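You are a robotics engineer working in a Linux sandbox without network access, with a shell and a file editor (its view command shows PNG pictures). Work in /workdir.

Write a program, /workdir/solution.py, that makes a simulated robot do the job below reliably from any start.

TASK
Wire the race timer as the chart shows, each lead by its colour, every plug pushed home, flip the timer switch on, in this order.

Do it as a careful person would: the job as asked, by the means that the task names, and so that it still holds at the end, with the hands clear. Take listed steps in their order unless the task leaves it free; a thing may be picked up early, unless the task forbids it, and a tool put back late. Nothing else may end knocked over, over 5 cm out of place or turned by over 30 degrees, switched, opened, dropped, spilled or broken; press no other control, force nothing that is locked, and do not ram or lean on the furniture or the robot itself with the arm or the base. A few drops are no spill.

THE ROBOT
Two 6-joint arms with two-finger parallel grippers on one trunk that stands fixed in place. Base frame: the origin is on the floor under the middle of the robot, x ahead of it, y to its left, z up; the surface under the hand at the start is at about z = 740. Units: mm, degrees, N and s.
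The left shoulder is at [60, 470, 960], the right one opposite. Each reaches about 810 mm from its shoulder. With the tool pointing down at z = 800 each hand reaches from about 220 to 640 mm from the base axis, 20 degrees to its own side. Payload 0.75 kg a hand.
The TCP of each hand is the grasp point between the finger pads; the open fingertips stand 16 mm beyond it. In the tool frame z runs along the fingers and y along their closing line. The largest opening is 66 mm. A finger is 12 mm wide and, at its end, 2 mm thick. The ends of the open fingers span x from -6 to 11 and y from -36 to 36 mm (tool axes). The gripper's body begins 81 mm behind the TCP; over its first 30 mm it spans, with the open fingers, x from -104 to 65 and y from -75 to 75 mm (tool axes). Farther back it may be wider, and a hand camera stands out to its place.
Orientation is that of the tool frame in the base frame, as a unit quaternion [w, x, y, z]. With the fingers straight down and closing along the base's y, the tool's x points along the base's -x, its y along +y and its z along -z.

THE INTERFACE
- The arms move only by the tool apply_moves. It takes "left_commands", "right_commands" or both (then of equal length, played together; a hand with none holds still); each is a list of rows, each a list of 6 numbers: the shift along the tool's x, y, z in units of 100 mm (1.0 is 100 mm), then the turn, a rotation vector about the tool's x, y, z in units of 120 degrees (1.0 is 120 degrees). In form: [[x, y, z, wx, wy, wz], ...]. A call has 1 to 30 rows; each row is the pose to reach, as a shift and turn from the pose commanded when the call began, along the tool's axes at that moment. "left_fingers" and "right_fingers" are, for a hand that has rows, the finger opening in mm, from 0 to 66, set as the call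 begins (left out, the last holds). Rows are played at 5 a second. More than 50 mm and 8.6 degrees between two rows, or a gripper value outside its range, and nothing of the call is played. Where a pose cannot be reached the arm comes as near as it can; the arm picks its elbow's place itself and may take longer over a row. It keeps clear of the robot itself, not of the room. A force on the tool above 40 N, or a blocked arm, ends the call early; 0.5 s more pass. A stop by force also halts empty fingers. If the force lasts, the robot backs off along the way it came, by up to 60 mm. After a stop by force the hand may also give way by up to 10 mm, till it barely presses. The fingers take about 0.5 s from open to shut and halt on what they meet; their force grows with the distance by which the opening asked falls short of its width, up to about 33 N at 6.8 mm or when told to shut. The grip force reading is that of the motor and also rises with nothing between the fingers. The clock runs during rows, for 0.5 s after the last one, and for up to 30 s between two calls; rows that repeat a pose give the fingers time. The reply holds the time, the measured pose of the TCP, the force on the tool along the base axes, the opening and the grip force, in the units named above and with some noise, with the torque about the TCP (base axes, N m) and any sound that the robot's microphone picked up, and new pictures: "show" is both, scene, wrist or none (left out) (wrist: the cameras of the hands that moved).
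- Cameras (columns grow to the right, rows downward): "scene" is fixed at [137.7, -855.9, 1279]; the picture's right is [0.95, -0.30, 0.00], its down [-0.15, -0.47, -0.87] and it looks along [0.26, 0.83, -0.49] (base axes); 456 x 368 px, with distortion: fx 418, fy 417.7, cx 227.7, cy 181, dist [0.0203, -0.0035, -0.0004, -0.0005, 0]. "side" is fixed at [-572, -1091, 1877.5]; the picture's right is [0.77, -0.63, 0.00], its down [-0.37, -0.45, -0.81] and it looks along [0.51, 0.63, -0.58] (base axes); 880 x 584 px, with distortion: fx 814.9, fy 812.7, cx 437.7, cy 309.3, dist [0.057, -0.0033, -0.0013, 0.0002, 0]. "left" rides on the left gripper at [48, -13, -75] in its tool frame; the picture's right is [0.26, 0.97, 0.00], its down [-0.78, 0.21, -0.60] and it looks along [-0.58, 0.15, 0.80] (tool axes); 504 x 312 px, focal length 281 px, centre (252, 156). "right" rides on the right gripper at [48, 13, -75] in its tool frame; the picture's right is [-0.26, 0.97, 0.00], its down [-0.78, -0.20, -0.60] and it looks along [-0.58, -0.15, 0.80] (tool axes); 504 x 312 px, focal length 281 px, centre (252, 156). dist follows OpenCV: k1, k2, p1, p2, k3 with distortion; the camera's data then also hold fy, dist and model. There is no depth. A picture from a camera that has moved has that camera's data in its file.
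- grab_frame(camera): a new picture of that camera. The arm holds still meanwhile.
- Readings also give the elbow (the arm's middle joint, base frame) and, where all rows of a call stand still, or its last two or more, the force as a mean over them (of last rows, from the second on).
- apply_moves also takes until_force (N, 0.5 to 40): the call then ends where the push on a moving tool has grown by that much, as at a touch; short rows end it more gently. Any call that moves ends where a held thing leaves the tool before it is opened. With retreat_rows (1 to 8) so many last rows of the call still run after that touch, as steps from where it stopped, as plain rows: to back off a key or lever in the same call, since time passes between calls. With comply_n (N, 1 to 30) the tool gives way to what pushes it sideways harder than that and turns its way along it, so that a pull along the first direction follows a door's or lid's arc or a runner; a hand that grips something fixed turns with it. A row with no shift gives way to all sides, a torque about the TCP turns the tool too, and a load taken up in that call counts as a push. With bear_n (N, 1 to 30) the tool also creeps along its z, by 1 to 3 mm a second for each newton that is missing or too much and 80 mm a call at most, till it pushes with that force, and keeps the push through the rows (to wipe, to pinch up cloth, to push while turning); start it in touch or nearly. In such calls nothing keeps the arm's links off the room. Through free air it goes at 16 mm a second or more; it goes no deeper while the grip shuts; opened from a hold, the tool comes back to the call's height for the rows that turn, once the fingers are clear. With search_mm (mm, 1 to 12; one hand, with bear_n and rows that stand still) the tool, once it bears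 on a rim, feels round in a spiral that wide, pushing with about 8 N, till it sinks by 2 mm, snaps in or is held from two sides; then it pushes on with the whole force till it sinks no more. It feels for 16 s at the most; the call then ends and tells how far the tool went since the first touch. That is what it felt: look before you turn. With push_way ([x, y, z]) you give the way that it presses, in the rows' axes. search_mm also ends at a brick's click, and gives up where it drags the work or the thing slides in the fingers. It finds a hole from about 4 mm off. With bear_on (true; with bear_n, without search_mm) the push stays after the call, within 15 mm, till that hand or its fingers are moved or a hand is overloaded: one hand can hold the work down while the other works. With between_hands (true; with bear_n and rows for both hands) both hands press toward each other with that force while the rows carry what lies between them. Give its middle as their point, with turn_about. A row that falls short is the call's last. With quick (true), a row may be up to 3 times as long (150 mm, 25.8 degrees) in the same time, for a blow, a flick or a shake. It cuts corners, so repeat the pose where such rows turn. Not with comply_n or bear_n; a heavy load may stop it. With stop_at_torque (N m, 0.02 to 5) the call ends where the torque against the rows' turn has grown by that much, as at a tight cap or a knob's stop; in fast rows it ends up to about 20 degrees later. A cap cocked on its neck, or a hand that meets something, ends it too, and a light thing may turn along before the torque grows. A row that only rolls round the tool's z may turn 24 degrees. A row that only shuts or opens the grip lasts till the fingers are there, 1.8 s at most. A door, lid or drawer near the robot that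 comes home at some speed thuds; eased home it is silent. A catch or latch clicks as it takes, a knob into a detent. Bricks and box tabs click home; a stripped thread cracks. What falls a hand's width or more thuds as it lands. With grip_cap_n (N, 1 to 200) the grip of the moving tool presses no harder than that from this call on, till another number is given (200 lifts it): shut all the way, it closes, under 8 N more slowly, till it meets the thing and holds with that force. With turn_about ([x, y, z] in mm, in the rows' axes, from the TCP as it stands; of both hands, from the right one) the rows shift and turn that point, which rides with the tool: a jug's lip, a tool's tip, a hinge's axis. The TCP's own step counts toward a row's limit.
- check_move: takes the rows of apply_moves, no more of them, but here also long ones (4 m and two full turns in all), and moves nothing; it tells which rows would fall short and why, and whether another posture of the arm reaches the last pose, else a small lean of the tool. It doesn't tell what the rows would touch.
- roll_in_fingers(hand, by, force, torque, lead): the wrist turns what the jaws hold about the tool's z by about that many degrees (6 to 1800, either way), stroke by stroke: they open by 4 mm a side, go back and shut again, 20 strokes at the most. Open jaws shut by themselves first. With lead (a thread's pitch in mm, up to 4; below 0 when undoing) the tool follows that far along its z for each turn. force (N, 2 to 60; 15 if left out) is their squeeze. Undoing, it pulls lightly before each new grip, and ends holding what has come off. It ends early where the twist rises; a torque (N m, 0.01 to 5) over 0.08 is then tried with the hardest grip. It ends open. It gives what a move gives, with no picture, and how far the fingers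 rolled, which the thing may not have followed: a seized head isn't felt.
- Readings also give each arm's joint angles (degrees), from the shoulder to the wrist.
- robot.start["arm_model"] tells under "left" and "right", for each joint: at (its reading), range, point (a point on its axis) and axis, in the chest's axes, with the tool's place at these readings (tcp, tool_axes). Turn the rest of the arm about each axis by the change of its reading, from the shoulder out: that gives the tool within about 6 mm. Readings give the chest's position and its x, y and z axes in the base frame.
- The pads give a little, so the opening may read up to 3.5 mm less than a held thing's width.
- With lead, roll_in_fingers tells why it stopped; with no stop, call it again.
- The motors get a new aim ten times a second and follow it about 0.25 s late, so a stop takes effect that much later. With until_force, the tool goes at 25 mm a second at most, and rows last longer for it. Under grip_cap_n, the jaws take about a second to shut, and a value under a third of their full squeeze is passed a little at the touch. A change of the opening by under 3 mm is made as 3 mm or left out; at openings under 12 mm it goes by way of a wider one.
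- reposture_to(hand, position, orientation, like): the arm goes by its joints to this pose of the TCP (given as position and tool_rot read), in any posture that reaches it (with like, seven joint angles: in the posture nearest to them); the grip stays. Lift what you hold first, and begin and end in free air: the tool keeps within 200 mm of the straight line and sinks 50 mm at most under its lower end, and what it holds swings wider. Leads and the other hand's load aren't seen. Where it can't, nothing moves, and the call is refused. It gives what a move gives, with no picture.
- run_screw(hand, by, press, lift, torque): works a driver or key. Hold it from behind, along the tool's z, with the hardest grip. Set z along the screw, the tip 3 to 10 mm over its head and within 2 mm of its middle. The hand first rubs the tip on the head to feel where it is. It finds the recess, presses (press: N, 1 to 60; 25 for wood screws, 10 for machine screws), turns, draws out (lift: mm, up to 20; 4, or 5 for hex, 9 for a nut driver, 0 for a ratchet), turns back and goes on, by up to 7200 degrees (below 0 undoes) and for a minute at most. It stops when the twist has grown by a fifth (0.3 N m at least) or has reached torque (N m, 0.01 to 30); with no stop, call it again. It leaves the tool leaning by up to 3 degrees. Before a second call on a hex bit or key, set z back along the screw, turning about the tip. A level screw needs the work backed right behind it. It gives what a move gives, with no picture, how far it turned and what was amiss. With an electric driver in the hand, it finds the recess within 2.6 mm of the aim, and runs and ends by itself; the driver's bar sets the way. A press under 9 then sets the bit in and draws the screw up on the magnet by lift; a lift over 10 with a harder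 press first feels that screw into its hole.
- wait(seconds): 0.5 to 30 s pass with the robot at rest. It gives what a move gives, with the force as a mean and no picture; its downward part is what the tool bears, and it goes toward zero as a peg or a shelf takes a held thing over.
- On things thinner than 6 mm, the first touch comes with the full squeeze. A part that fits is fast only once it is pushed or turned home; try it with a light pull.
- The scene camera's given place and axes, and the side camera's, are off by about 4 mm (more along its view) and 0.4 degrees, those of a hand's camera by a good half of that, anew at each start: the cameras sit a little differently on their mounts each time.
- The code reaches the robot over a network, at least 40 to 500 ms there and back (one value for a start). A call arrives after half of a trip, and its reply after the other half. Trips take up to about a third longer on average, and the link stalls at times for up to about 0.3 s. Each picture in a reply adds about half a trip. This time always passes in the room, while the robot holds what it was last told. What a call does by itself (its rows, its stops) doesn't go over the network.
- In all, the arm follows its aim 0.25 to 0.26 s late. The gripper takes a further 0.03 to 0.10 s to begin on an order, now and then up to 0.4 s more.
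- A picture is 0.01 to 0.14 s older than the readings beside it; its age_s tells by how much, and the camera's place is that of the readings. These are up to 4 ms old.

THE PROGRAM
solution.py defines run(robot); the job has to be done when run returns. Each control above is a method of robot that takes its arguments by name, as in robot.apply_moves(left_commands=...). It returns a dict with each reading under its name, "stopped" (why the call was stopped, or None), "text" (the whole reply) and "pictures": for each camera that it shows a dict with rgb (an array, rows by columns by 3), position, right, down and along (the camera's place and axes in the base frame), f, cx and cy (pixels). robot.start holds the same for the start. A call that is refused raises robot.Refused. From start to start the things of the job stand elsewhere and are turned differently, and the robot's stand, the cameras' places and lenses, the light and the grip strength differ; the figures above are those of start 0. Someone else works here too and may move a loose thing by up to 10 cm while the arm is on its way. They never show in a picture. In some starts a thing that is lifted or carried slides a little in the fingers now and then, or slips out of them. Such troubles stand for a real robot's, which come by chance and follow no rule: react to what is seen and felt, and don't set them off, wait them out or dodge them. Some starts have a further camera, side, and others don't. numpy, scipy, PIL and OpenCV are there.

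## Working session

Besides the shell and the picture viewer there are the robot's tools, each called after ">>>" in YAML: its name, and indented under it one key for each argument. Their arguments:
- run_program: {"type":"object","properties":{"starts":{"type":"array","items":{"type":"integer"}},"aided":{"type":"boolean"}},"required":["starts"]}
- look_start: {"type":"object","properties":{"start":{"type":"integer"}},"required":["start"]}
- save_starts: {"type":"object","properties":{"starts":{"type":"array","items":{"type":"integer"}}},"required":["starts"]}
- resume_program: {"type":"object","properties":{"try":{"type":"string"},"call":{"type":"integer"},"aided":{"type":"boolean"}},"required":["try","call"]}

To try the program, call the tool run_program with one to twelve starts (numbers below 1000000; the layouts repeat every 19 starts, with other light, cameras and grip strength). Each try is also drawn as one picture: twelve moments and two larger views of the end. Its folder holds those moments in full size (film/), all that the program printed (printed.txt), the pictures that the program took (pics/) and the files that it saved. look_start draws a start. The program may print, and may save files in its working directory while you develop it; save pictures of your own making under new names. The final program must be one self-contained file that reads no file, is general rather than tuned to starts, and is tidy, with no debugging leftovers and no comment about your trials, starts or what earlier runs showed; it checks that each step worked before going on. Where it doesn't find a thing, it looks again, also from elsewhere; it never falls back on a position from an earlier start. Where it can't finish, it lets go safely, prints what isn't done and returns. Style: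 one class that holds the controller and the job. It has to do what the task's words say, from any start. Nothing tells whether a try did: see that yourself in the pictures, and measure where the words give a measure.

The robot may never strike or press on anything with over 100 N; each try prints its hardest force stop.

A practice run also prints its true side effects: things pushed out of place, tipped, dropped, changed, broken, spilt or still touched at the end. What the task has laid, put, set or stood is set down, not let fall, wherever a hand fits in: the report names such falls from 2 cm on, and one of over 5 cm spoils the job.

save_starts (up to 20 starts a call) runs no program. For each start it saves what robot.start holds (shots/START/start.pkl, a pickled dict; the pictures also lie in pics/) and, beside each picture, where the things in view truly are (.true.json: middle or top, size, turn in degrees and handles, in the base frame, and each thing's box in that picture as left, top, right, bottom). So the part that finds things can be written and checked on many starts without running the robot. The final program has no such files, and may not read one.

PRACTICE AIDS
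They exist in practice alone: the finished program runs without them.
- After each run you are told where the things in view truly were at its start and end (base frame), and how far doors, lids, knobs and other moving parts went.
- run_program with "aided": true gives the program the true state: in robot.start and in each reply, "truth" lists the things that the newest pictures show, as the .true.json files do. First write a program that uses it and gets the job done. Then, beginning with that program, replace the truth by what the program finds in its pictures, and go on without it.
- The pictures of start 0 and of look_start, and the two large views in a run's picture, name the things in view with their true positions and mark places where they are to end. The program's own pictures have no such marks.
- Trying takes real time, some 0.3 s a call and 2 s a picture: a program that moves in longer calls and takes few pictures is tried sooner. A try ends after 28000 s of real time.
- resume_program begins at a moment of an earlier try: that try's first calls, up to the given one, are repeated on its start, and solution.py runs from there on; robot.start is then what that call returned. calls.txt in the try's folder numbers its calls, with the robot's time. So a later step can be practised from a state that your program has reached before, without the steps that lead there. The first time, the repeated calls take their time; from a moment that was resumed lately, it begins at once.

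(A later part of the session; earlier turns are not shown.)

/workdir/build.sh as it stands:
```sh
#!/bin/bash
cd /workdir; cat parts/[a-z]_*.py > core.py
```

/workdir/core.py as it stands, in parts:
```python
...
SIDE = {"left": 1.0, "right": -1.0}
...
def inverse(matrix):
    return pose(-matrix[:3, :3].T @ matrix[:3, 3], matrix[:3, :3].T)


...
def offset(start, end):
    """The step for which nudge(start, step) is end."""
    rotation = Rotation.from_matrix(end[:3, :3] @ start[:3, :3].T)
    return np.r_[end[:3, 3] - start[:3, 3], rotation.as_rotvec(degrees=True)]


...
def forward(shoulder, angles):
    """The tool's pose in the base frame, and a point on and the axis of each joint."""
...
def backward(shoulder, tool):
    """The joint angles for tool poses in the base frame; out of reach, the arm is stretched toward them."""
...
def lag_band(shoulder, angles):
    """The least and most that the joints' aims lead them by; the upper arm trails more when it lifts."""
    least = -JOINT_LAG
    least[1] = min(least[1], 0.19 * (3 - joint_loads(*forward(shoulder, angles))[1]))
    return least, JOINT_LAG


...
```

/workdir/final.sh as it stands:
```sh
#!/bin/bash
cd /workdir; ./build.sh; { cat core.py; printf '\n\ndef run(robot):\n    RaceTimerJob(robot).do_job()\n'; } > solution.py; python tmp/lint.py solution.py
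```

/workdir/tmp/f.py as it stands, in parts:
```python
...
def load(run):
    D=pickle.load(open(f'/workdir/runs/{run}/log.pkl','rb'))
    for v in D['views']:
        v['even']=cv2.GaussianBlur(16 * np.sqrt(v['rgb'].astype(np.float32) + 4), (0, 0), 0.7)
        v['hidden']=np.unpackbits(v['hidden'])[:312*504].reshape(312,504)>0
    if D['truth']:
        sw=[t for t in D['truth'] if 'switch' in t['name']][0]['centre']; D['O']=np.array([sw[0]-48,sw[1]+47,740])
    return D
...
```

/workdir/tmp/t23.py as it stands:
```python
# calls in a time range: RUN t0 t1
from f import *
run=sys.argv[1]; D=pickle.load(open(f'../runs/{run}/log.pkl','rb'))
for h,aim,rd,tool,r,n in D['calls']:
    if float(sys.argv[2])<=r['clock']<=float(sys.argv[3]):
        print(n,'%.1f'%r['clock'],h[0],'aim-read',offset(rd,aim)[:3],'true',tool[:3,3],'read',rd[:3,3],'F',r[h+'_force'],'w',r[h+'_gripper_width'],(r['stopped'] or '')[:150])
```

```bash
cd /workdir/tmp && export OMP_NUM_THREADS=1 OPENBLAS_NUM_THREADS=1 && python t23.py 037_start117 1379 1432; echo; python t23.py 037_start117 1700 1735; cat f.py
```

```text
42 1379.2 l aim-read [ 3.9 -0.7 -5.8] true [-41.8 175.6  57.4] read [443.5 218.7 796.3] F [-3.1, 3.1, 0.8] w 11.9 
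44 1382.9 l aim-read [ 4.2 -0.5 -5.6] true [-38.1 174.8  51.3] read [447.5 218.  789.3] F [-3.4, 2.8, 0.6] w 11.9 
46 1386.3 l aim-read [ 9.9  1.7 -2.5] true [-21.3 173.1  40.3] read [463.8 215.8 778.1] F [-10.5, 4.3, 1.2] w 11.9 
47 1387.4 l aim-read [ 1.6 -2.9  3.3] true [-36.1 174.4  41.4] read [449.2 217.3 779.3] F [3.9, -2.5, -2.6] w 11.9 
48 1390.7 l aim-read [ 3.8 -0.7 -5.1] true [-37.2 175.2  51.3] read [448.4 218.2 789.2] F [-3.5, 1.8, 0.4] w 11.9 
50 1394.3 l aim-read [ 6.2  0.3 -4.8] true [-21.  174.6  50.8] read [464.2 217.3 788.6] F [-6.3, 4.2, 1.1] w 11.9 
51 1395.8 l aim-read [15.4  9.2 -0.5] true [-19.5 174.5  51.2] read [465.6 217.1 789. ] F [-7.6, -0.1, -1.8] w 11.9 
52 1398.7 l aim-read [18.9 11.3  7.5] true [-22.1 175.2  51.9] read [463.2 218.  789.6] F [-6.3, -3.0, -9.3] w 11.8 
53 1401.5 l aim-read [22.1 15.9  7.2] true [-21.8 175.7  54.3] read [463.6 218.5 792. ] F [-6.5, -4.3, -7.9] w 11.9 
54 1402.6 l aim-read [ 2.8 -2.5  2.5] true [-24.1 178.   53.1] read [461.2 220.7 790.9] F [3.9, -2.8, -2.4] w 11.9 
55 1404.1 l aim-read [ 2.1 -3.2  1.9] true [-41.7 179.7  55. ] read [443.9 222.7 793. ] F [3.7, -3.3, -2.5] w 11.9 
56 1405.4 l aim-read [ 2.4 -2.9  1.9] true [-59.8 181.3  56.4] read [426.1 224.6 794.6] F [3.8, -3.2, -3.0] w 11.9 
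57 1408.5 l aim-read [ 4.2 -0.8 -5.6] true [-38.  174.9  52.3] read [447.6 218.  790.3] F [-4.2, 2.9, 1.5] w 11.8 
59 1412.0 l aim-read [ 9.4  1.5 -3.9] true [-20.9 173.   41.9] read [464.4 215.8 779.5] F [-9.5, 4.2, 3.0] w 11.8 
60 1413.1 l aim-read [ 2.5 -2.7  2.4] true [-37.2 174.6  41.7] read [448.3 217.6 779.5] F [3.4, -2.9, -3.2] w 11.8 
61 1416.4 l aim-read [ 4.1  0.3 -5.4] true [-37.4 173.9  51.7] read [448.3 217.  789.5] F [-3.4, 1.9, 1.6] w 11.8 
63 1419.8 l aim-read [ 7.3  1.2 -4.1] true [-21.4 174.9  47.8] read [464.  217.8 785.5] F [-7.0, 3.5, 2.8] w 11.8 
64 1421.3 l aim-read [16.9 10.  -0.1] true [-21.3 174.9  47.7] read [464.1 217.7 785.3] F [-9.9, 0.6, 1.7] w 11.8 
65 1424.2 l aim-read [16.6  5.5  6.5] true [-21.5 180.9  50.7] read [464.  223.9 788.5] F [-6.8, 0.0, -1.8] w 11.8 
66 1427.0 l aim-read [21.4 10.8  5.8] true [-21.1 181.2  52.6] read [464.4 224.1 790.3] F [-15.4, 0.7, 0.5] w 11.8 
67 1428.1 l aim-read [ 2.6 -1.8  2.1] true [-23.3 182.7  51.7] read [462.2 225.6 789.5] F [3.0, -3.0, -3.6] w 11.8 
68 1429.6 l aim-read [ 2.7 -3.3  2.7] true [-41.5 184.5  52.8] read [444.3 227.7 790.8] F [4.5, -2.7, -2.8] w 11.8 
69 1430.9 l aim-read [ 1.9 -3.   1.7] true [-59.1 186.1  54.3] read [427.  229.6 792.5] F [3.8, -3.2, -2.5] w 11.8 
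70 1432.0 l aim-read [ 2.3 -1.5  1.9] true [-61.2 187.3  53.1] read [424.9 230.9 791.4] F [4.0, -3.2, -3.5] w 11.8 

215 1700.8 l aim-read [ 3.2 -2.1  1.9] true [-63.2 188.9  57.2] read [420.3 230.  795.9] F [3.2, -2.0, -2.9] w 11.8 
216 1704.1 l aim-read [ 4.8 -0.4 -6.3] true [-41.1 175.   54.6] read [442.3 216.  793. ] F [-4.5, 2.7, 0.4] w 11.8 
218 1707.5 l aim-read [10.6  1.5 -3.4] true [-24.9 173.3  42.8] read [458.3 214.1 781.2] F [-10.1, 4.4, 2.5] w 11.8 
219 1708.8 l aim-read [ 3.  -2.7  4.1] true [-40.4 174.8  43.3] read [442.9 215.8 781.9] F [4.4, -3.0, -1.8] w 11.8 
220 1712.1 l aim-read [ 4.2  0.  -5.6] true [-40.2 174.5  53.6] read [443.2 215.4 792. ] F [-4.8, 3.5, 0.4] w 11.8 
222 1715.6 l aim-read [ 6.1 -0.5 -5.5] true [-24.4 174.5  53.7] read [459.  215.2 792.2] F [-7.3, 3.4, 2.7] w 11.8 
223 1717.1 l aim-read [16.  10.7 -1.6] true [-22.3 174.5  54.3] read [461.1 215.2 792.8] F [-6.9, -0.1, -1.6] w 11.8 
224 1719.9 l aim-read [17.1 10.8  3.6] true [-21.5 175.2  58.5] read [461.9 215.9 796.8] F [-3.9, -2.1, -6.7] w 11.8 
225 1722.8 l aim-read [21.3 18.1  1.1] true [-20.7 174.9  58.5] read [462.8 215.6 796.8] F [-10.5, -1.2, -4.0] w 11.8 
226 1725.7 l aim-read [25.3 25.5 -1.1] true [-19.7 174.6  58.2] read [463.7 215.3 796.5] F [-13.6, -2.2, 1.6] w 11.8 
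227 1728.6 l aim-read [25.1 30.7 -2.2] true [-16.2 174.9  56.6] read [467.2 215.7 794.8] F [-10.1, -4.4, -2.2] w 11.8 
228 1729.7 l aim-read [ 0.7 -1.1  1.9] true [-16.4 175.8  56.5] read [467.  216.5 794.7] F [8.9, -4.8, -4.0] w 11.8 
229 1732.4 l aim-read [ 1.1 -1.   1.8] true [-16.8 175.7  56.6] read [466.6 216.4 794.8] F [-2.2, 1.8, -0.1] w 24.8 
230 1734.1 l aim-read [ 1.3 -2.4  2.6] true [-37.5 178.4 102.3] read [446.3 218.8 841.1] F [3.7, -2.3, -1.9] w 24.8 
import sys; sys.path.insert(0,'/workdir')
from core import *; import pickle, time
from PIL import Image
np.set_printoptions(precision=1,suppress=True,linewidth=200)
def load(run):
    D=pickle.load(open(f'/workdir/runs/{run}/log.pkl','rb'))
    for v in D['views']:
        v['even']=cv2.GaussianBlur(16 * np.sqrt(v['rgb'].astype(np.float32) + 4), (0, 0), 0.7)
        v['hidden']=np.unpackbits(v['hidden'])[:312*504].reshape(312,504)>0
    if D['truth']:
        sw=[t for t in D['truth'] if 'switch' in t['name']][0]['centre']; D['O']=np.array([sw[0]-48,sw[1]+47,740])
    return D
def draw(v,colour,P,z=4,h=62):
    c=project(v,P[:3,3]); M=np.array([[z,0,-z*(c[0]-h)],[0,z,-z*(c[1]-h)]])
    im=cv2.warpAffine((255*(v['rgb']/255.)**.7).astype(np.uint8),M,(int(2*h*z),int(2*h*z)),flags=cv2.INTER_CUBIC)
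    pts=plug_edges(colour,place(inverse(P),v['pose'][:3,3]))[0]
    for u in project(v,place(P,np.vstack([pts[::2],[(13+PLUGS[colour][1],0,0)]]))): cv2.circle(im,tuple(np.round(M@np.r_[u,1]).astype(int)),1,(255,0,255),-1)
    return im
def sheet(ims,n,path='/workdir/tmp/z.png'):
    ims=list(ims)
    while len(ims)%n and len(ims)>n: ims.append(ims[0]*0)
    Image.fromarray(np.vstack([np.hstack(ims[i:i+n]) for i in range(0,len(ims),n)])).save(path)
COL={'red':(255,0,0),'blue':(0,80,255),'yellow':(255,220,0),'black':(255,0,255),'grey':(0,255,0)}
def boxes(v,cam=None):
    cam=v['pose'] if cam is None else cam
    im=(255*(v['rgb']/255.)**.7).astype(np.uint8); im[v['hidden']]//=2
    for u in project(v,np.vstack([box_edges(cam,4)[0]]+[socket_place(n) for n in SOCKETS]),cam):
        if abs(u).max()<1e3: cv2.circle(im,tuple(np.round(u).astype(int)),1,(255,0,255),-1)
    return im
```

```bash
cd /workdir && grep -h "push" runs/029_start*/trace.txt | cut -c1-150 | awk 'NR<=120'
```

```text
[419 #190 v45]    push 3.5 10:7.7(-1.3,-11) 14:9.4(-0.8,-17) 18:13.5S(-1.0,-18) 
[492 #221 v52]    push 3.1 10:7.4(-1.5,-2) 14:9.0(-0.4,-8) 18:12.0(-0.4,-13) 21:14.8S(-0.3,-15) 
[631 #283 v62]    push 2.4 10:7.6(-1.7,-2) 14:9.3(0.2,-10) 18:13.9S(-1.0,-10) 
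[705 #314 v69]    push 3.9 10:8.1(-0.7,-8) 14:13.6S(-0.6,-11) 
[842 #375 v79]    push -0.3 10:3.7(-2.2,-6) 14:8.3S(-1.4,-9) 
[906 #402 v85]    push 2.0 10:4.0(0.2,-10) 14:8.4S(-0.7,-11) 
[1070 #474 v96]    push 3.3 10:4.9(-1.0,-10) 14:9.1S(-0.3,-8) 
[1130 #501 v102]    push -0.9 10:2.5(-2.4,-7) 14:7.8S(-1.7,-7) 
[1213 #536 v107]    push 3.2 10:8.2(-1.0,-2) 14:14.6S(-0.3,-5) 
[1278 #564 v113]    push 2.9 10:6.5(-1.6,-4) 14:11.3(-1.7,-5) 18:14.5S(-0.5,-12) 
[251 #146 v36]    push 4.2 10:8.5(-0.6,-3) 14:13.7S(-0.2,-5) 
[303 #174 v42]    push 3.2 10:7.7(-1.7,-2) 14:9.7(-0.5,-10) 18:14.6S(-1.2,-9) 
[455 #263 v57]    push -0.1 10:6.4(-1.8,3) 14:9.5(-0.9,-3) 18:14.0S(-1.4,-8) 
[505 #290 v63]    push 4.9 10:8.9(-0.3,-6) 14:13.9S(-0.6,-8) 
[610 #351 v73]    push 2.2 10:4.7(-0.7,-6) 14:8.4S(-0.1,-7) 
[660 #378 v79]    push 2.5 10:4.7(-0.6,-9) 14:8.8S(-0.7,-7) 
[792 #451 v90]    push 1.2 10:4.7(-1.1,-6) 14:6.3(-0.4,-11) 18:11.0S(1.7,-11) 
[842 #478 v96]    push 1.6 10:4.8(-1.6,-9) 14:9.1S(-1.4,-11) 
[908 #513 v101]    push 6.8 10:9.7(-0.6,-5) 14:14.5S(-0.5,-10) 
[956 #540 v107]    push 4.2 10:8.3(-1.7,-5) 14:14.1S(-1.5,-6) 
[311 #185 v43]    push 2.5 10:7.2(-2.6,-6) 14:9.3(-1.5,-12) 18:13.5S(-1.6,-15) 
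[364 #214 v49]    push 3.4 10:6.8(-1.9,-4) 14:8.9(-0.6,-9) 18:10.5(-0.2,-12) 21:14.7S(-1.2,-12) 
[522 #306 v64]    push 3.0 10:7.5(-1.6,-1) 14:9.7(-0.3,-9) 18:14.2S(-1.0,-9) 
[575 #335 v71]    push 4.5 10:7.6(-0.9,-9) 14:12.5S(-0.7,-12) 
[682 #396 v81]    push -2.9 10:-2.9(2.1,-8) 14:-1.4(-1.8,-17) 
[709 #410 v83]    push 0.3 10:0.7(-0.4,-12) 14:4.6(-1.9,-8) 18:9.4S(-2.3,-9) 
[760 #437 v89]    push 2.7 10:4.7(0.3,-8) 14:8.5S(-0.0,-10) 
[925 #530 v104]    push 2.6 10:4.7(-0.5,-4) 14:9.0S(-0.3,-2) 
[974 #557 v110]    push 2.4 10:4.5(-0.9,-6) 14:9.2S(-0.6,-8) 
[1078 #617 v120]    push 3.2 10:8.2(-0.8,-8) 14:14.2S(0.2,-12) 
[1133 #646 v126]    push 3.3 10:7.2(-1.5,-4) 14:11.0(-0.7,-8) 18:14.7S(-0.1,-12) 
[1170 #667 v131]    push 13.3 10:14.7(-0.1,-14) 14:15.2(0.0,-18) 18:16.2(0.3,-23) 21:18.8(0.7,-22) 
[206 #119 v33]    push 4.4 10:8.1(-0.4,-8) 14:13.9S(-0.8,-9) 
[263 #150 v40]    push 2.5 10:7.3(-1.6,-2) 14:8.7(-0.3,-9) 18:10.5(-0.3,-14) 21:14.4S(-0.5,-14) 
[316 #177 v45]    push 2.7 10:7.9(-2.0,-2) 14:9.3(-1.0,-9) 18:12.4(-0.8,-11) 21:14.9S(-0.4,-16) 
[367 #205 v51]    push 4.8 10:9.2(0.1,-9) 14:14.2S(-0.5,-11) 
[465 #263 v61]    push 0.9 10:4.0(-1.2,-7) 14:8.4S(-0.3,-9) 
[522 #292 v67]    push 1.7 10:4.8(0.3,-10) 14:8.8S(0.2,-12) 
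[642 #361 v77]    push 2.9 10:9.3S(-0.1,-6) 
[690 #388 v83]    push 1.7 10:4.9(-0.8,-10) 14:8.8S(-1.1,-9) 
[756 #423 v88]    push 4.1 10:8.5(-0.0,-5) 14:13.6S(-0.2,-7) 
[803 #450 v94]    push 2.9 10:7.6(-1.6,-6) 14:13.3S(-1.1,-7) 
[383 #192 v46]    push 4.1 10:8.6(-1.2,-7) 14:12.3(-0.6,-12) 18:14.3S(-0.5,-16) 
[451 #223 v53]    push 0.8 10:6.7(-2.7,-3) 14:9.1(-0.8,-10) 18:10.8(-0.0,-13) 21:14.8S(-0.9,-12) 
[580 #285 v63]    push 2.1 10:7.0(-1.9,-3) 14:8.8(-0.6,-10) 18:11.7(-0.6,-12) 21:14.4S(-0.7,-15) 
[640 #313 v69]    push 3.5 10:8.9(-1.2,-8) 14:14.8S(-0.2,-11) 
[754 #371 v79]    push 2.1 10:4.2(-0.4,-8) 14:8.4S(-0.1,-7) 
[824 #402 v86]    push 3.7 10:4.9(0.4,-10) 14:9.0S(-0.1,-12) 
[971 #472 v96]    push 2.3 10:5.4(-0.2,-9) 14:9.9S(0.7,-8) 
[1028 #499 v102]    push 1.4 10:4.9(-0.5,-7) 14:9.3S(-0.7,-11) 
[1104 #534 v107]    push 4.1 10:8.7(-0.1,-7) 14:14.5S(0.4,-7) 
[1160 #561 v113]    push 3.4 10:7.6(-0.9,-6) 14:13.7S(-1.3,-4) 
[203 #116 v32]    push 7.3 10:9.7(0.5,-13) 14:14.4S(0.9,-15) 
[259 #146 v39]    push 4.5 10:8.2(-0.8,-2) 14:9.9(-0.3,-10) 18:14.6S(-0.2,-9) 
[411 #238 v54]    push 3.2 10:8.0(-1.3,-4) 14:9.9(-0.7,-12) 18:14.7S(-1.1,-10) 
[468 #268 v61]    push 4.6 10:9.4(-0.6,-8) 14:14.7S(-1.1,-10) 
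[568 #326 v71]    push 1.8 10:4.4(-0.4,-8) 14:8.9S(0.7,-11) 
[629 #357 v78]    push 2.1 10:4.5(-0.6,-8) 14:9.3S(0.2,-11) 
[754 #427 v88]    push 2.1 10:5.5(-0.6,-9) 14:10.1S(0.2,-10) 
[803 #454 v94]    push 3.2 10:5.3(-0.4,-7) 14:9.4S(-0.2,-9) 
[870 #489 v99]    push 2.1 10:8.0(-1.0,-6) 14:14.8S(-0.1,-7) 
[923 #517 v105]    push 5.5 10:8.4(-1.0,-5) 14:12.3(-0.9,-7) 18:14.6S(-0.5,-12) 
[215 #99 v29]    push 4.5 10:8.8(-0.6,-9) 14:10.2(-0.2,-16) 18:14.9S(-0.5,-15) 
[285 #130 v36]    push 1.7 10:6.7(-2.0,-2) 14:8.3(0.0,-9) 18:10.4(0.0,-12) 21:14.8S(-0.4,-12) 
[485 #226 v51]    push 0.8 10:6.4(-2.5,0) 14:9.1(-0.7,-8) 18:12.0(0.3,-12) 21:14.9S(-0.4,-14) 
[560 #258 v58]    push 1.1 10:8.0(-1.0,-6) 14:10.4(0.3,-17) 18:14.6S(-0.2,-20) 
[694 #321 v69]    push 3.9 10:6.2(-0.6,-6) 14:10.1S(-0.6,-6) 
[761 #350 v76]    push 2.2 10:4.1(0.6,-8) 14:8.3S(-0.4,-8) 
[916 #420 v86]    push 2.2 10:5.0(-1.0,-8) 14:9.9S(0.0,-6) 
[976 #447 v92]    push 2.2 10:4.6(-0.6,-6) 14:8.9S(-0.6,-8) 
[1057 #482 v97]    push 6.2 10:9.5(0.1,-4) 14:14.7S(0.4,-5) 
[1120 #510 v103]    push 2.9 10:7.9(-1.5,-5) 14:12.4(-0.9,-6) 18:15.5S(-0.2,-13) 
[323 #148 v36]    push 3.5 10:9.0(0.1,-8) 14:13.7S(0.2,-14) 
[389 #178 v43]    push 2.4 10:7.7(-1.4,-4) 14:9.1(0.1,-11) 18:13.3S(-1.0,-9) 
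[587 #272 v58]    push -0.0 10:6.8(-1.4,-1) 14:10.1(-0.2,-8) 18:13.9S(-0.5,-12) 
[650 #300 v64]    push 5.2 10:9.2(0.8,-6) 14:14.2S(0.4,-9) 
[775 #359 v74]    push -0.0 10:-0.1(3.3,-11) 14:4.6(-3.7,-13) 18:9.5S(-1.6,-11) 
[846 #388 v80]    push 2.3 10:4.2(1.0,-11) 14:8.2S(0.2,-14) 
[1068 #491 v95]    push 2.9 10:5.5(-1.0,-9) 14:6.9(-0.4,-13) 18:10.6S(0.3,-15) 
[1128 #518 v101]    push 1.9 10:5.0(0.1,-8) 14:9.0S(-0.2,-8) 
[1211 #553 v106]    push 3.7 10:8.6(0.4,-7) 14:14.4S(0.7,-8) 
[1270 #580 v112]    push 4.0 10:7.4(-0.4,-5) 14:13.1S(-0.6,-4) 
[198 #110 v30]    push 2.2 10:8.6(-0.3,-5) 14:14.4S(-0.0,-10) 
[257 #141 v37]    push 1.3 10:6.6(-2.0,0) 14:8.4(-0.5,-7) 18:10.6(-0.3,-12) 21:14.2S(-0.1,-15) 
[426 #236 v52]    push 0.8 10:6.2(-1.4,1) 14:9.0(-0.3,-10) 18:11.8(-0.1,-11) 21:14.4S(0.0,-14) 
[478 #264 v58]    push 1.7 10:8.1(-0.3,-6) 14:14.6S(-0.4,-9) 
[578 #322 v68]    push 0.1 10:3.1(-0.3,-6) 14:7.7S(0.0,-6) 
[640 #353 v75]    push 2.6 10:4.5(0.4,-9) 14:8.8S(0.4,-9) 
[768 #423 v85]    push 2.8 10:5.2(-0.4,-7) 14:9.4S(0.1,-10) 
[818 #450 v91]    push 2.6 10:5.3(-1.2,-8) 14:9.5S(-0.8,-9) 
[886 #485 v96]    push 2.5 10:7.8(-0.5,-7) 14:14.6S(-1.5,-9) 
[937 #512 v102]    push 3.9 10:7.6(-0.8,-6) 14:12.9S(-0.8,-4) 
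[318 #181 v43]    push 4.3 10:8.9(-0.3,-8) 14:14.0S(-0.5,-12) 
[378 #212 v50]    push 2.9 10:7.5(-1.9,-3) 14:9.1(-0.6,-10) 18:10.6(-0.4,-12) 21:15.0S(-0.7,-13) 
[497 #275 v60]    push 0.1 10:6.6(-2.6,-1) 14:9.5(-0.7,-8) 18:12.6(-0.2,-12) 21:15.0S(-0.0,-15) 
[550 #303 v66]    push 4.4 10:8.9(-0.9,-6) 14:14.8S(-0.7,-9) 
[654 #361 v76]    push 2.3 10:4.1(-0.5,-7) 14:8.7S(0.3,-7) 
[716 #392 v83]    push 1.9 10:4.7(-0.9,-9) 14:9.0S(-1.0,-11) 
[846 #462 v93]    push 1.4 10:4.5(-1.5,-7) 14:9.2S(-0.5,-9) 
[896 #489 v99]    push 1.8 10:4.3(-2.6,-4) 14:8.9S(-1.5,-7) 
[976 #528 v105]    push 3.8 10:8.7(-1.4,-7) 14:12.7(-0.8,-11) 18:15.3S(0.1,-14) 
[1032 #558 v112]    push 2.8 10:7.4(-2.5,-3) 14:9.7(-0.7,-10) 18:14.5S(-1.1,-9) 
```

```bash
cd /workdir/tmp && export OMP_NUM_THREADS=1 OPENBLAS_NUM_THREADS=1 && cat > u4.py <<'EOF'
# measured neutral lag (in + out)/2 against the model, and the first push's rise
from f import *
import glob,os,re
rows=[]
for run in sorted(glob.glob('../runs/029_start*'))+['../runs/036_start117','../runs/037_start117']:
    D=pickle.load(open(run+'/log.pkl','rb')); C={c[5]:c for c in D['calls']}
    felt=None
    for l in open(run+'/trace.txt'):
        m=re.match(r'\[(\d+) #(\d+) v\d+\]\s+(\w+)',l)
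        if not m: continue
        n=int(m.group(2))
        if m.group(3)=='felt': felt=n
        if m.group(3)=='push' and felt:
            k=len(re.findall(r'\d+:-?\d',l)); first=n-k
            sunk=float(re.search(r'\((-?[\d.]+),',l).group(1)); d0=float(l.split('push')[1].split()[0])
            hand=C[felt][0]; sh=np.array([60,470*SIDE[hand],960.])
            lag=lambda c: backward(sh,c[1])-backward(sh,c[2])
            out=lag(C[felt]); inn=lag(C[first-4]) if first-4 in C else lag(C[first-3])
            q=backward(sh,C[first-2][2])
            mod=np.mean(lag_band(sh,q),0); meas=(out+inn)/2
            dx=forward(sh,q+mod)[0][:3,3]-forward(sh,q+meas)[0][:3,3]
            F=np.array(C[first][4][hand+'_force'])
            rows.append((os.path.basename(run),hand,C[first][3][1,3],d0,sunk,F,dx,inn,out,mod)); felt=None
pickle.dump(rows,open('u4.pkl','wb'))
np.set_printoptions(precision=2,suppress=True,linewidth=220)
for r in rows[::4]+rows[-8:]: print(r[0][4:],r[1][0],'%4.0f d0 %4.1f sunk %4.1f'%r[2:5],'F',r[5],'model-meas',r[6].round(1),'in',r[7],'out',r[8])
S=np.array([(r[4],r[5][2],r[6][2],r[5][1],r[6][1]) for r in rows]); print(np.corrcoef(S.T)); print(S.mean(0),S.std(0))
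EOF
python u4.py
```

```text
start101 r  -41 d0  3.5 sunk -1.3 F [-10.7  -0.5  -6.2] model-meas [-1.1 -0.2 -2.8] in [-0.15  0.2  -0.17  0.02 -0.12  0.19] out [ 0.06 -2.02  1.33 -0.4  -1.24  0.45]
start101 r -175 d0 -0.3 sunk -2.2 F [-5.5  1.9 -6.2] model-meas [-1.1  0.9 -2. ] in [-0.21  0.43 -0.53 -0.28  0.33 -0.  ] out [ 0.1  -1.38  0.63 -0.45 -0.27 -0.01]
start101 l   41 d0  3.2 sunk -1.0 F [-1.8 -7.6  1. ] model-meas [-1.  -0.1 -1.9] in [ 0.21  0.3  -0.25 -0.13 -0.04  0.07] out [-0.05 -1.72  0.93  0.46 -0.77 -0.3 ]
start102 r -274 d0 -0.1 sunk -1.8 F [ 2.6  1.8 -9.3] model-meas [-1.5  1.1 -1.1] in [-0.08  0.55 -0.48 -1.36  0.25  1.16] out [ 0.15 -0.85  0.41 -0.91 -0.33  0.48]
start102 l   80 d0  1.2 sunk -1.1 F [-5.9 -4.9  1.7] model-meas [-0.3 -0.3 -1.3] in [ 0.15  0.36 -0.    0.19 -0.15 -0.37] out [-0.18 -1.67  0.73  0.37 -0.38 -0.39]
start107 r  -41 d0  2.5 sunk -2.6 F [-5.5  0.7 -7.4] model-meas [-2.1  0.1 -2.9] in [-0.31  0.31 -0.49  0.18  0.26 -0.26] out [-0.03 -1.54  0.58 -0.21 -0.86  0.01]
start107 r -177 d0 -2.9 sunk  2.1 F [-8.1 -0.8 -3.1] model-meas [-2.   1.6 -1.8] in [-0.36  0.4  -0.25 -0.46 -0.11  0.05] out [-0.12 -1.25  0.53 -0.36 -0.54 -0.03]
start107 l  176 d0  2.4 sunk -0.9 F [-5.6 -2.9 -2.5] model-meas [-2.3 -1.2 -2.1] in [ 0.25  0.41 -0.37  0.57  0.24  0.18] out [-0.03 -1.34  0.28  0.57 -0.18 -0.16]
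start86 r -314 d0  2.5 sunk -1.6 F [-2.5  0.8 -9.2] model-meas [-1.4  2.  -1.2] in [-0.1   0.4  -0.24 -1.05  0.18  0.69] out [-0.14 -0.96  0.37 -0.54 -0.24 -0.03]
start86 r  -81 d0  1.7 sunk  0.3 F [-10.   -1.4  -7.1] model-meas [-0.1  0.6 -2. ] in [-0.19  0.11  0.33  0.05 -0.46  0.11] out [ 0.15 -1.96  1.27 -0.53 -0.88  0.54]
start86 l  269 d0  2.9 sunk -1.6 F [-5.7  0.  -4.9] model-meas [ 0.8 -1.8 -1.3] in [ 0.23  0.27 -0.08  0.28  0.15  0.09] out [-0.13 -1.24  1.    0.9  -0.46 -0.57]
start89 l    1 d0  3.5 sunk -1.2 F [-7.5 -0.9 -1.5] model-meas [-0.9  0.3 -3.3] in [ 0.17  0.28 -0.37 -0.14  0.18  0.06] out [-0.11 -1.79  0.65  0.25 -0.44 -0.03]
start89 l  175 d0  1.4 sunk -0.5 F [-7.  -1.4  1.3] model-meas [-0.8 -1.4 -2. ] in [ 0.21  0.44 -0.42 -0.03  0.56  0.24] out [ 0.02 -1.35  0.68  0.66 -0.37 -0.28]
start90 r -315 d0  4.5 sunk -0.8 F [ -2.1   1.6 -11.5] model-meas [-2.1  1.8 -1.8] in [-0.45  0.65 -0.67 -0.55  0.54  0.21] out [ 0.14 -1.05  0.15 -0.67  0.17  0.3 ]
start90 r  -81 d0  2.1 sunk -0.6 F [-8.3 -0.1 -9.8] model-meas [ 0.   1.3 -2.3] in [-0.22  0.17  0.22 -0.09 -0.17 -0.12] out [ 0.08 -2.11  1.41 -0.22 -0.79  0.18]
start90 l  270 d0  5.5 sunk -1.0 F [-5.3 -0.7 -7.6] model-meas [-1.5 -1.4 -0.9] in [ 0.32  0.67 -0.72  0.44  0.53 -0.06] out [-0.01 -0.84  0.25  0.25  0.04  0.01]
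start91 r   -1 d0  1.1 sunk -1.0 F [-6.4 -0.1 -7.4] model-meas [-0.5 -0.1 -4. ] in [-0.18 -0.06  0.35  0.02 -0.36  0.05] out [ 0.07 -2.1   0.86 -0.08 -0.47  0.34]
start91 l  175 d0  2.2 sunk -0.6 F [-6.5 -1.2 -2.2] model-meas [-2.2 -1.2 -1.7] in [ 0.23  0.6  -0.56  0.43  0.14 -0.19] out [-0.02 -1.37  0.47  0.73 -0.26 -0.45]
start92 r -314 d0  2.4 sunk -1.4 F [-3.6  1.6 -7.9] model-meas [-1.6  1.8 -1.6] in [-0.2   0.44 -0.52 -0.72  0.45  0.38] out [-0.07 -0.95  0.35 -0.58 -0.07  0.16]
start92 r  -80 d0  2.3 sunk  1.0 F [-11.4  -1.1  -6.4] model-meas [ 0.   0.3 -2.8] in [-0.15  0.08  0.1   0.04 -0.29 -0.11] out [ 0.12 -1.98  1.21 -0.28 -0.6   0.33]
start92 l  270 d0  4.0 sunk -0.4 F [-4.8  0.  -7.2] model-meas [-1.7 -1.2 -0.6] in [ 0.22  0.53 -0.29  0.76 -0.   -0.35] out [-0.14 -0.8   0.31  1.06 -0.41 -0.7 ]
start93 l    0 d0  1.7 sunk -0.3 F [-6.4 -2.4 -2. ] model-meas [ 0.5 -0.8 -2.1] in [ 0.09 -0.03  0.45 -0.14 -0.45  0.11] out [-0.02 -2.02  1.44  0.27 -0.91 -0.29]
start93 l  175 d0  2.6 sunk -1.2 F [-7.8  0.1 -5.2] model-meas [ 0.1 -1.2 -1.2] in [ 0.15  0.35 -0.15  0.11 -0.1   0.19] out [-0.01 -1.43  1.07  0.33 -0.61 -0.23]
start99 r -314 d0  2.9 sunk -1.9 F [-3.2  2.4 -9.8] model-meas [-1.   2.  -1.4] in [-0.32  0.41 -0.41 -0.54  0.3  -0.02] out [ 0.13 -1.02  0.48 -0.83 -0.03  0.58]
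start99 r  -80 d0  1.9 sunk -0.9 F [-9.2  1.4 -6.4] model-meas [-0.8  1.1 -1.7] in [-0.2   0.17  0.12 -0.01 -0.14 -0.12] out [ 0.02 -1.64  0.87 -0.45 -0.58  0.2 ]
start99 l  270 d0  2.8 sunk -2.5 F [-3.  -1.8 -5.4] model-meas [-0.7 -0.6 -0.6] in [ 0.1   0.54 -0.41  0.79  0.14 -0.59] out [-0.21 -0.99  0.75  0.84 -0.75 -0.74]
start117 l  175 d0  2.0 sunk -0.4 F [-6.3 -3.  -9.3] model-meas [-2.3  1.4  2.4] in [ 0.24  1.33 -1.33 -0.31  0.44  0.37] out [-0.24 -0.23 -0.27  0.4  -0.03 -0.54]
start117 l  180 d0 -0.2 sunk -1.7 F [-8.8  0.   1. ] model-meas [-3.2  0.7  2.9] in [ 0.41  1.33 -1.07 -0.27 -0.06  0.39] out [ 0.03 -0.09 -0.34  0.31 -0.32 -0.28]
start117 l  175 d0  2.0 sunk -0.4 F [-6.3 -3.  -9.3] model-meas [-2.3  1.4  2.4] in [ 0.24  1.33 -1.33 -0.31  0.44  0.37] out [-0.24 -0.23 -0.27  0.4  -0.03 -0.54]
start117 l  181 d0 -0.2 sunk -1.3 F [-6.8  0.  -1.8] model-meas [-2.9  0.8  2.9] in [ 0.31  1.25 -1.05  0.08  0.09 -0.01] out [-0.15 -0.11 -0.25  0.56 -0.35 -0.49]
start117 l  175 d0  0.1 sunk -4.1 F [-5.9 -1.5 -7.2] model-meas [-3.6  0.8  3.1] in [ 0.15  1.36 -1.23  0.31  0.12 -0.24] out [ 0.06 -0.04 -0.5   0.15 -0.14  0.02]
start117 l  175 d0  2.3 sunk -3.1 F [-6.9 -0.9 -8.2] model-meas [-3.4  1.3  2.8] in [ 0.36  1.41 -1.35 -0.26  0.14  0.26] out [-0.11 -0.09 -0.51  0.15 -0.03 -0.02]
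start117 l  180 d0 -0.2 sunk -1.7 F [-8.8  0.   1. ] model-meas [-3.2  0.7  2.9] in [ 0.41  1.33 -1.07 -0.27 -0.06  0.39] out [ 0.03 -0.09 -0.34  0.31 -0.32 -0.28]
start117 l  175 d0  2.4 sunk -2.3 F [-5.7 -3.1 -5.3] model-meas [-3.4  1.3  2.9] in [ 0.33  1.5  -1.52 -0.82  0.58  1.02] out [-0.06  0.09 -0.72 -0.    0.11 -0.06]
start117 l  182 d0  0.0 sunk -3.5 F [-10.    1.2  -2.3] model-meas [-3.5  1.1  3. ] in [ 0.2   1.46 -1.4   0.2   0.4   0.02] out [-0.06 -0.   -0.76  0.13  0.1   0.  ]
start117 l  175 d0  3.1 sunk -4.4 F [-3.9 -2.1 -6.7] model-meas [-3.   0.8  2.5] in [ 0.21  1.4  -1.31  0.25  0.37 -0.11] out [-0.05 -0.37 -0.27  0.01 -0.28 -0.16]
[[ 1.    0.2  -0.51 -0.24 -0.2 ]
 [ 0.2   1.    0.01 -0.63 -0.51]
 [-0.51  0.01  1.    0.    0.15]
 [-0.24 -0.63  0.    1.    0.36]
 [-0.2  -0.51  0.15  0.36  1.  ]]
[-1.   -5.17 -1.41 -0.52  0.3 ] [1.11 4.07 1.59 2.39 1.07]
```

```bash
cd /workdir/tmp && export OMP_NUM_THREADS=1 OPENBLAS_NUM_THREADS=1 && cat > u5.py <<'EOF'
# stops in logged runs, and the lag of joints 2 and 3 in the calls before and after
from f import *
import glob,os,re
np.set_printoptions(precision=2,suppress=True,linewidth=220)
for p in sorted(glob.glob('../runs/0[2-3]*/log.pkl')):
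    try: D=pickle.load(open(p,'rb'))
    except Exception as e: continue
    C=D['calls']
    for i,c in enumerate(C):
        if c[4]['stopped']:
            hand=c[0]; sh=np.array([60,470*SIDE[hand],960.])
            def off(cs):
                o=[ (inverse(k[2])@k[1])[:3,3] for k in cs if k[0]==hand and not k[4]['stopped'] and np.linalg.norm(k[4][hand+'_force'])<8]
                return (np.mean(o,0).round(1),len(o)) if o else None
            print(p.split('/')[2],c[5],hand[0],c[4]['stopped'][:60],'before',off(C[max(0,i-80):i]),'after',off(C[i+1:i+80]))
EOF
python u5.py | head -60
```

```text
020_start58 745 r stopped in row 3 (right hand): the arm was blocked; the comm before (array([ 1.3, -0. , -0.3]), 29) after (array([ 0.6, -0.7,  0.1]), 28)
020_start58 757 r stopped in row 3 (right hand): the arm was blocked; the comm before (array([ 1.4, -0.3,  0.3]), 27) after (array([ 0.4, -0.6, -0.4]), 25)
020_start58 783 r stopped in row 3 (right hand): the arm was blocked; the comm before (array([ 1.3, -0.5,  0.1]), 29) after (array([ 0.2, -0.4, -0.3]), 16)
020_start58 795 r stopped in row 3 (right hand): the arm was blocked; the comm before (array([ 1.1, -0.7,  0.1]), 30) after (array([ 0.3, -0.3, -0.7]), 12)
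020_start58 815 r stopped in row 3 (right hand): the arm was blocked; the comm before (array([ 1.3, -1. ,  0.5]), 27) after (array([-0.9,  0.4, -1.1]), 7)
020_start58 827 r stopped in row 3 (right hand): the arm was blocked; the comm before (array([ 0.9, -1. ,  0.7]), 27) after (array([-0.5,  0.9, -2.5]), 3)
020_start66 69 l stopped in row 12 (left hand): the force on the tool passed  before (array([-0.4, -0.1,  0. ]), 14) after (array([-0.5, -1. , -2.9]), 21)
020_start66 346 l stopped in row 12 (left hand): the force on the tool passed  before (array([-0.3,  0.3, -0.4]), 43) after (array([-0.7, -0.3, -0.1]), 54)
020_start66 348 l stopped in row 12 (left hand): the force on the tool passed  before (array([-0.3,  0.3, -0.4]), 44) after (array([-0.7, -0.3, -0.1]), 53)
020_start66 402 l stopped in row 13 (left hand): the force on the tool passed  before (array([-0.3,  0.2, -1.1]), 53) after (array([-1.2, -0.5,  0.8]), 33)
020_start66 516 r stopped in row 1 (right hand): the force on the tool passed  before (array([-3.2, -0.1,  3. ]), 30) after (array([ 5.2, -9.5, 10.9]), 59)
028_start84 252 r stopped in row 5 (right hand): the force on the tool passed  before (array([-3.4, -1.9,  0.2]), 49) after (array([ 0.1, -0.3, -0.9]), 51)
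```

```bash
cd /workdir/tmp && export OMP_NUM_THREADS=1 OPENBLAS_NUM_THREADS=1 && cat > u6.py <<'EOF'
from f import *
for run,ns in (('020_start58',[745]),('020_start66',[69,402,516]),('028_start84',[252])):
    D=pickle.load(open(f'../runs/{run}/log.pkl','rb')); C=D['calls']
    for i,c in enumerate(C):
        if c[5] in ns and c[4]['stopped']:
            print(run,c[5],c[4]['stopped'])
            for k in C[i-2:i+7]: print('    ',k[5],k[0][0],'aim-read',offset(k[2],k[1]),'read',k[2][:3,3],'F',k[4][k[0]+'_force'],(k[4]['stopped'] or '')[:30])
EOF
python u6.py
```

```text
020_start58 745 stopped in row 3 (right hand): the arm was blocked; the commanded pose is now the measured one
     743 r aim-read [ 47.7 -42.   14.2   0.5  -2.5  -5.8] read [512.1 -20.4 789.3] F [-17.2, -3.3, -5.2] 
     744 r aim-read [ 60.8 -55.5  17.    0.4  -3.1  -7. ] read [512.6 -20.3 789.3] F [-21.7, -3.9, -4.7] 
     745 r aim-read [0. 0. 0. 0. 0. 0.] read [512.4 -20.  789.4] F [0.4, 3.1, 6.2] stopped in row 3 (right hand):
     746 r aim-read [ 1.4  1.1  4.3  0.5 -0.4 -0.4] read [511.8 -20.2 789.7] F [-4.6, -4.7, -0.2] 
     747 r aim-read [ 0.4  0.6  4.5  0.3 -0.  -0.5] read [512.8 -19.7 789.5] F [5.4, 6.4, -0.3] 
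     748 r aim-read [-1.5  2.1 11.8  0.8 -0.2 -0.5] read [495.8 -20.4 832.4] F [6.5, 7.8, -2.9] 
     749 r aim-read [ 0.6 -0.1 -3.2 -0.1  0.2 -0.5] read [490.5 -18.8 841.8] F [-5.4, -6.6, 0.5] 
     751 r aim-read [ -1.7  -3.1 -10.3  -0.7   0.3  -0.6] read [512.7 -18.  820.9] F [1.4, 0.4, 0.9] 
     752 r aim-read [-1.3 -1.9 -7.7 -0.7  0.3 -0.7] read [510.8 -21.3 787.5] F [0.2, -1.0, 1.4] 
020_start66 69 stopped in row 12 (left hand): the force on the tool passed its limit at 45 N (the readings are from after the stop); the commanded pose is now the measured one
     66 r aim-read [ 0.1 -2.6 -1.1 -0.8 -0.3  0.1] read [ 290.6 -392.8  969.3] F [3.0, 1.4, 1.1] 
     67 l aim-read [-0.5 -1.9 -3.4 -0.3  0.1  0.1] read [451.   95.3 831.6] F [-3.2, 3.9, 0.2] 
     69 l aim-read [0. 0. 0. 0. 0. 0.] read [465.4 121.9 827.3] F [-4.2, 3.9, 1.7] stopped in row 12 (left hand):
     70 l aim-read [ 0.5 -0.7  3.  -0.2 -0.3  0.1] read [465.4 122.  827.4] F [1.2, -3.3, 1.2] 
     71 l aim-read [ 0.5 -0.6  3.1 -0.1 -0.3 -0.2] read [465.4 122.  827.4] F [2.3, -3.1, 0.1] 
     72 l aim-read [ 0.4 -0.6  3.1 -0.1 -0.3 -0.2] read [465.5 122.  827.4] F [1.8, -2.9, 0.2] 
     73 l aim-read [ 1.5 -2.9 12.8 -1.1 -1.   0.3] read [465.9 122.2 835.8] F [0.9, -1.0, -2.9] 
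     74 l aim-read [-1.6 -0.8  1.3  1.   0.4  0.2] read [287.  408.3 965.3] F [2.6, -2.5, -0.5] 
     75 r aim-read [ 0.5  0.9 -2.  -0.5  0.  -0. ] read [ 314.3 -255.8  909.7] F [-3.6, -1.6, -0.8] 
020_start66 402 stopped in row 13 (left hand): the force on the tool passed its limit at 44 N (the readings are from after the stop); the commanded pose is now the measured one
     398 l aim-read [-1.9  1.3 -1.4  0.4  0.2 -0.1] read [285.8 281.4 830.6] F [0.2, -0.5, 2.8] 
     400 l aim-read [-1.9  1.5 -3.   0.8  0.3 -0.3] read [285.2 305.7 781.4] F [1.9, -0.5, 2.5] 
     402 l aim-read [0. 0. 0. 0. 0. 0.] read [288.8 300.9 769.2] F [-0.5, 0.0, 4.2] stopped in row 13 (left hand):
     403 l aim-read [ 0.3 -0.6 -0.4 -0.1 -0.1 -0. ] read [288.5 301.5 769.6] F [2.1, -1.3, -0.6] 
     404 l aim-read [-0.1 -0.1 -0.1  0.2 -0.   0. ] read [288.6 301.6 769.7] F [1.8, -1.5, -1.9] 
     405 l aim-read [-0.  -0.3 -0.1  0.2 -0.   0. ] read [288.5 301.8 769.7] F [1.3, -2.1, -2.2] 
     406 l aim-read [ 3.3 -4.2  2.3 -0.4 -0.6 -0.1] read [287.2 302.4 835.6] F [0.9, 0.0, -3.4] 
     407 l aim-read [ 1.9 -0.7 -0.5  0.8  0.1 -0.2] read [284.8 408.2 968.8] F [4.0, -0.9, 0.3] 
     408 r aim-read [-0.3 -1.2 -1.9 -0.5 -0.2  0. ] read [294.3 -37.4 910.2] F [-3.4, -5.5, 0.2] 
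020_start66 516 stopped in row 1 (right hand): the force on the tool passed its limit at 40 N (the readings are from after the stop); the commanded pose is now the measured one
     514 r aim-read [  0.3  -9.3 -15.4  -1.2  -0.   -0. ] read [ 294.6 -256.3  758.7] F [-2.3, -1.3, 13.5] 
     515 r aim-read [ 2.8 -2.1 -4.8  0.  -0.8  0.2] read [ 291.8 -254.2  763.6] F [1.4, 0.4, -2.4] 
     516 r aim-read [0. 0. 0. 0. 0. 0.] read [ 294.5 -250.7  769.6] F [1.0, -0.2, -0.4] stopped in row 1 (right hand):
     517 r aim-read [0.  0.1 0.1 0.  0.  0. ] read [ 294.5 -250.8  769.5] F [0.6, -0.1, -0.7] 
     518 r aim-read [ 0.1  0.   0.1  0.  -0.   0. ] read [ 294.4 -250.8  769.5] F [-0.1, 0.0, 0.1] 
     519 r aim-read [-0.1  0.  -0.   0.  -0.  -0. ] read [ 294.5 -250.8  769.6] F [-0.7, -0.7, -0.2] 
     520 r aim-read [-0.5  0.4 -0.   0.1  0.  -0. ] read [ 294.9 -251.2  769.6] F [-0.4, -0.2, 0.3] 
     521 r aim-read [ 2.8  4.5  6.7  1.  -0.6  0.2] read [ 293.8 -252.   829.4] F [0.1, 0.2, -3.1] 
     523 r aim-read [-1.5  2.5  0.8  0.5  0.5  0.1] read [ 224.4 -115.3  907.2] F [-2.1, -3.9, -0.1] 
028_start84 252 stopped in row 5 (right hand): the force on the tool passed its limit at 40 N (the readings are from after the stop); the commanded pose is now the measured one
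     250 r aim-read [ 21.6 -11.4   4.3   0.4  -3.1  -2.5] read [ 470.  -284.8  792.9] F [-26.7, -5.8, 8.1] 
     251 r aim-read [ 23.4 -15.3   3.3   0.1  -2.7  -2.7] read [ 470.2 -284.6  792.7] F [-27.7, -6.9, 11.7] 
     252 r aim-read [0. 0. 0. 0. 0. 0.] read [ 468.9 -284.2  793.5] F [-1.4, -0.4, 1.9] stopped in row 5 (right hand):
     253 r aim-read [ 0.4  0.1  1.4  0.1 -0.   0.1] read [ 468.9 -284.1  793.4] F [0.7, -0.6, 2.3] 
     254 r aim-read [ 0.1  2.3  7.7  0.3 -0.8  0.1] read [ 453.7 -285.3  789.3] F [4.7, 2.4, -1.7] 
     255 r aim-read [ 0.2  1.5  6.3  0.  -0.5  0.1] read [ 438.5 -286.3  786.2] F [4.2, 1.9, -2.3] 
     256 r aim-read [ 0.2 -0.   0.8  0.2  0.   0.1] read [ 438.6 -286.1  786.3] F [1.3, 0.5, -0.2] 
     257 r aim-read [-0.3  2.4  3.8  0.3 -0.2  0.3] read [ 397.2 -288.6  814.7] F [4.1, 1.8, -1.7] 
     258 r aim-read [-1.6 -0.9  1.4 -0.1  0.2  0. ] read [ 331.  -354.7  802. ] F [0.6, 0.9, -1.8] 
```

```bash
cd /workdir && ./final.sh && python -c "import solution" && diff old/solution_032.py solution.py; cp solution.py old/solution_038.py
```

```text
unused top ['run']
unused methods ['__init__']
unused attrs set()
1476,1480c1476,1485
<     def gripping_cost(self, hand, plug):
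<         """For each tilt, the cost of taking a plug where it lies, and the best lean for that."""
<         holds = np.array([[hold_pose(tilt, lean) for lean in LEANS] for tilt in TILTS])
<         costs = self.strain(hand, lying(plug["pose"]) @ holds, 30) + 0.12 * abs(LEANS)
<         cost = costs.min(1) + self.clutter(plug["colour"], plug["pose"][None, :2, 3]) / 4 + min(plug["crowding"], 3)
---
>     def gripping_cost(self, hand, plug, hoisting):
>         """For each tilt, the cost of taking a plug where it lies, and the best lean for that.
> 
>         A wrist that has to turn the long way round afterwards winds up a cord that does not hang free.
>         """
>         tools = lying(plug["pose"]) @ np.array([[hold_pose(tilt, lean) for lean in LEANS] for tilt in TILTS])
>         costs = self.strain(hand, tools, 30) + 0.12 * abs(LEANS)
>         if not hoisting:
>             angles = self.angles(hand, inverse(self.base_pose()) @ tools)
>             costs += 15 * (abs(angles[..., 5] - angles[..., 0] + heading_of(plug["pose"])) > 180)
1482c1487,1489
<             cost += 2 + (failed["hand"] == hand) * (0.5 + (TILTS == failed["tilt"]))
---
>             alike = 0.5 + (TILTS[:, None] == failed["tilt"]) + (LEANS == failed["lean"])
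>             costs += 1.5 + (failed["hand"] == hand) * alike
>         cost = costs.min(1) + self.clutter(plug["colour"], plug["pose"][None, :2, 3]) / 4 + min(plug["crowding"], 3)
1487c1494
<         grips, leans = self.gripping_cost(hand, plug)
---
>         grips, leans = self.gripping_cost(hand, plug, "lane" in details)
1638c1645,1648
<         if not -3 < self.opening(hand) - width < 0.6 + 0.1 * abs(move["lean"]):
---
>         widest = width + 0.6 + 0.1 * abs(move["lean"])
>         if widest < self.opening(hand) < width + 5:
>             self.square_grip(hand, colour)
>         if not width - 3 < self.opening(hand) < widest:
1650,1651c1660,1661
<     def tip_over(self, hand, colour):
<         """Lay a plug that is held by its wide sides down on one of these: on the other one the next time."""
---
>     def roll_over(self, hand, colour):
>         """Set a plug down rolled to one side, to the other the next time, and open the fingers. Gives its pose."""
1655c1665,1667
<             cost = self.strain(hand, plug @ inverse(self.grip), 22) + self.clutter(colour, plug[None, :2, 3]) / 2
---
>             tool = plug @ inverse(self.grip)
>             cost = self.strain(hand, tool, 22) + self.clutter(colour, plug[None, :2, 3]) / 2
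>             cost += excess(abs(self.rough_angles(hand, tool) - self.angles(hand)).max(), 90, 15)
1663c1675,1680
<         self.set_fingers(hand, BODY_HEIGHT + 8)
---
>         self.set_fingers(hand, max(BODY_HEIGHT + 8, self.opening(hand) + 5))
>         return plug
> 
>     def tip_over(self, hand, colour):
>         """Lay a plug that is held by its wide sides down on one of these."""
>         plug = self.roll_over(hand, colour)
1666a1684,1698
>     def square_grip(self, hand, colour):
>         """Change from the edges of a plug to its sides, where its twisted cord keeps it standing on an edge.
> 
>         Let go in rolled fingers, it springs back and so faces them. These take it by its top,
>         come upright, and slide down it, open too little to let it roll.
>         """
>         plug = lying(self.roll_over(hand, colour))
>         self.set_fingers(hand, 0)
>         self.shift(hand, 25 * UP)
>         self.carry(hand, [shifted(plug, z=25)])
>         self.run_up(hand, shifted(plug @ inverse(self.grip), z=-3), -UP, 25, free=False)
>         self.set_fingers(hand, PLUGS[colour][0] + 3)
>         self.relax(hand)
>         self.set_fingers(hand, 0)
> 
1668,1669c1700,1706
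<         """Take the held plug through poses."""
<         tools = [plug @ inverse(self.grip) for plug in plugs]
---
>         """Take the held plug through poses; rather than turn the long way round, the wrist falls a little short."""
>         tools, roll = [], self.angles(hand)[5]
>         for plug in plugs:
>             wanted = self.rough_angles(hand, plug @ inverse(self.grip))[5]
>             onward = roll + wrap(wanted - roll)
>             roll = np.clip(onward, -170, 170) if abs(onward) < 200 else wanted
>             tools.append(plug @ inverse(self.grip) @ pose(axes=about(2, roll - wanted)))
```

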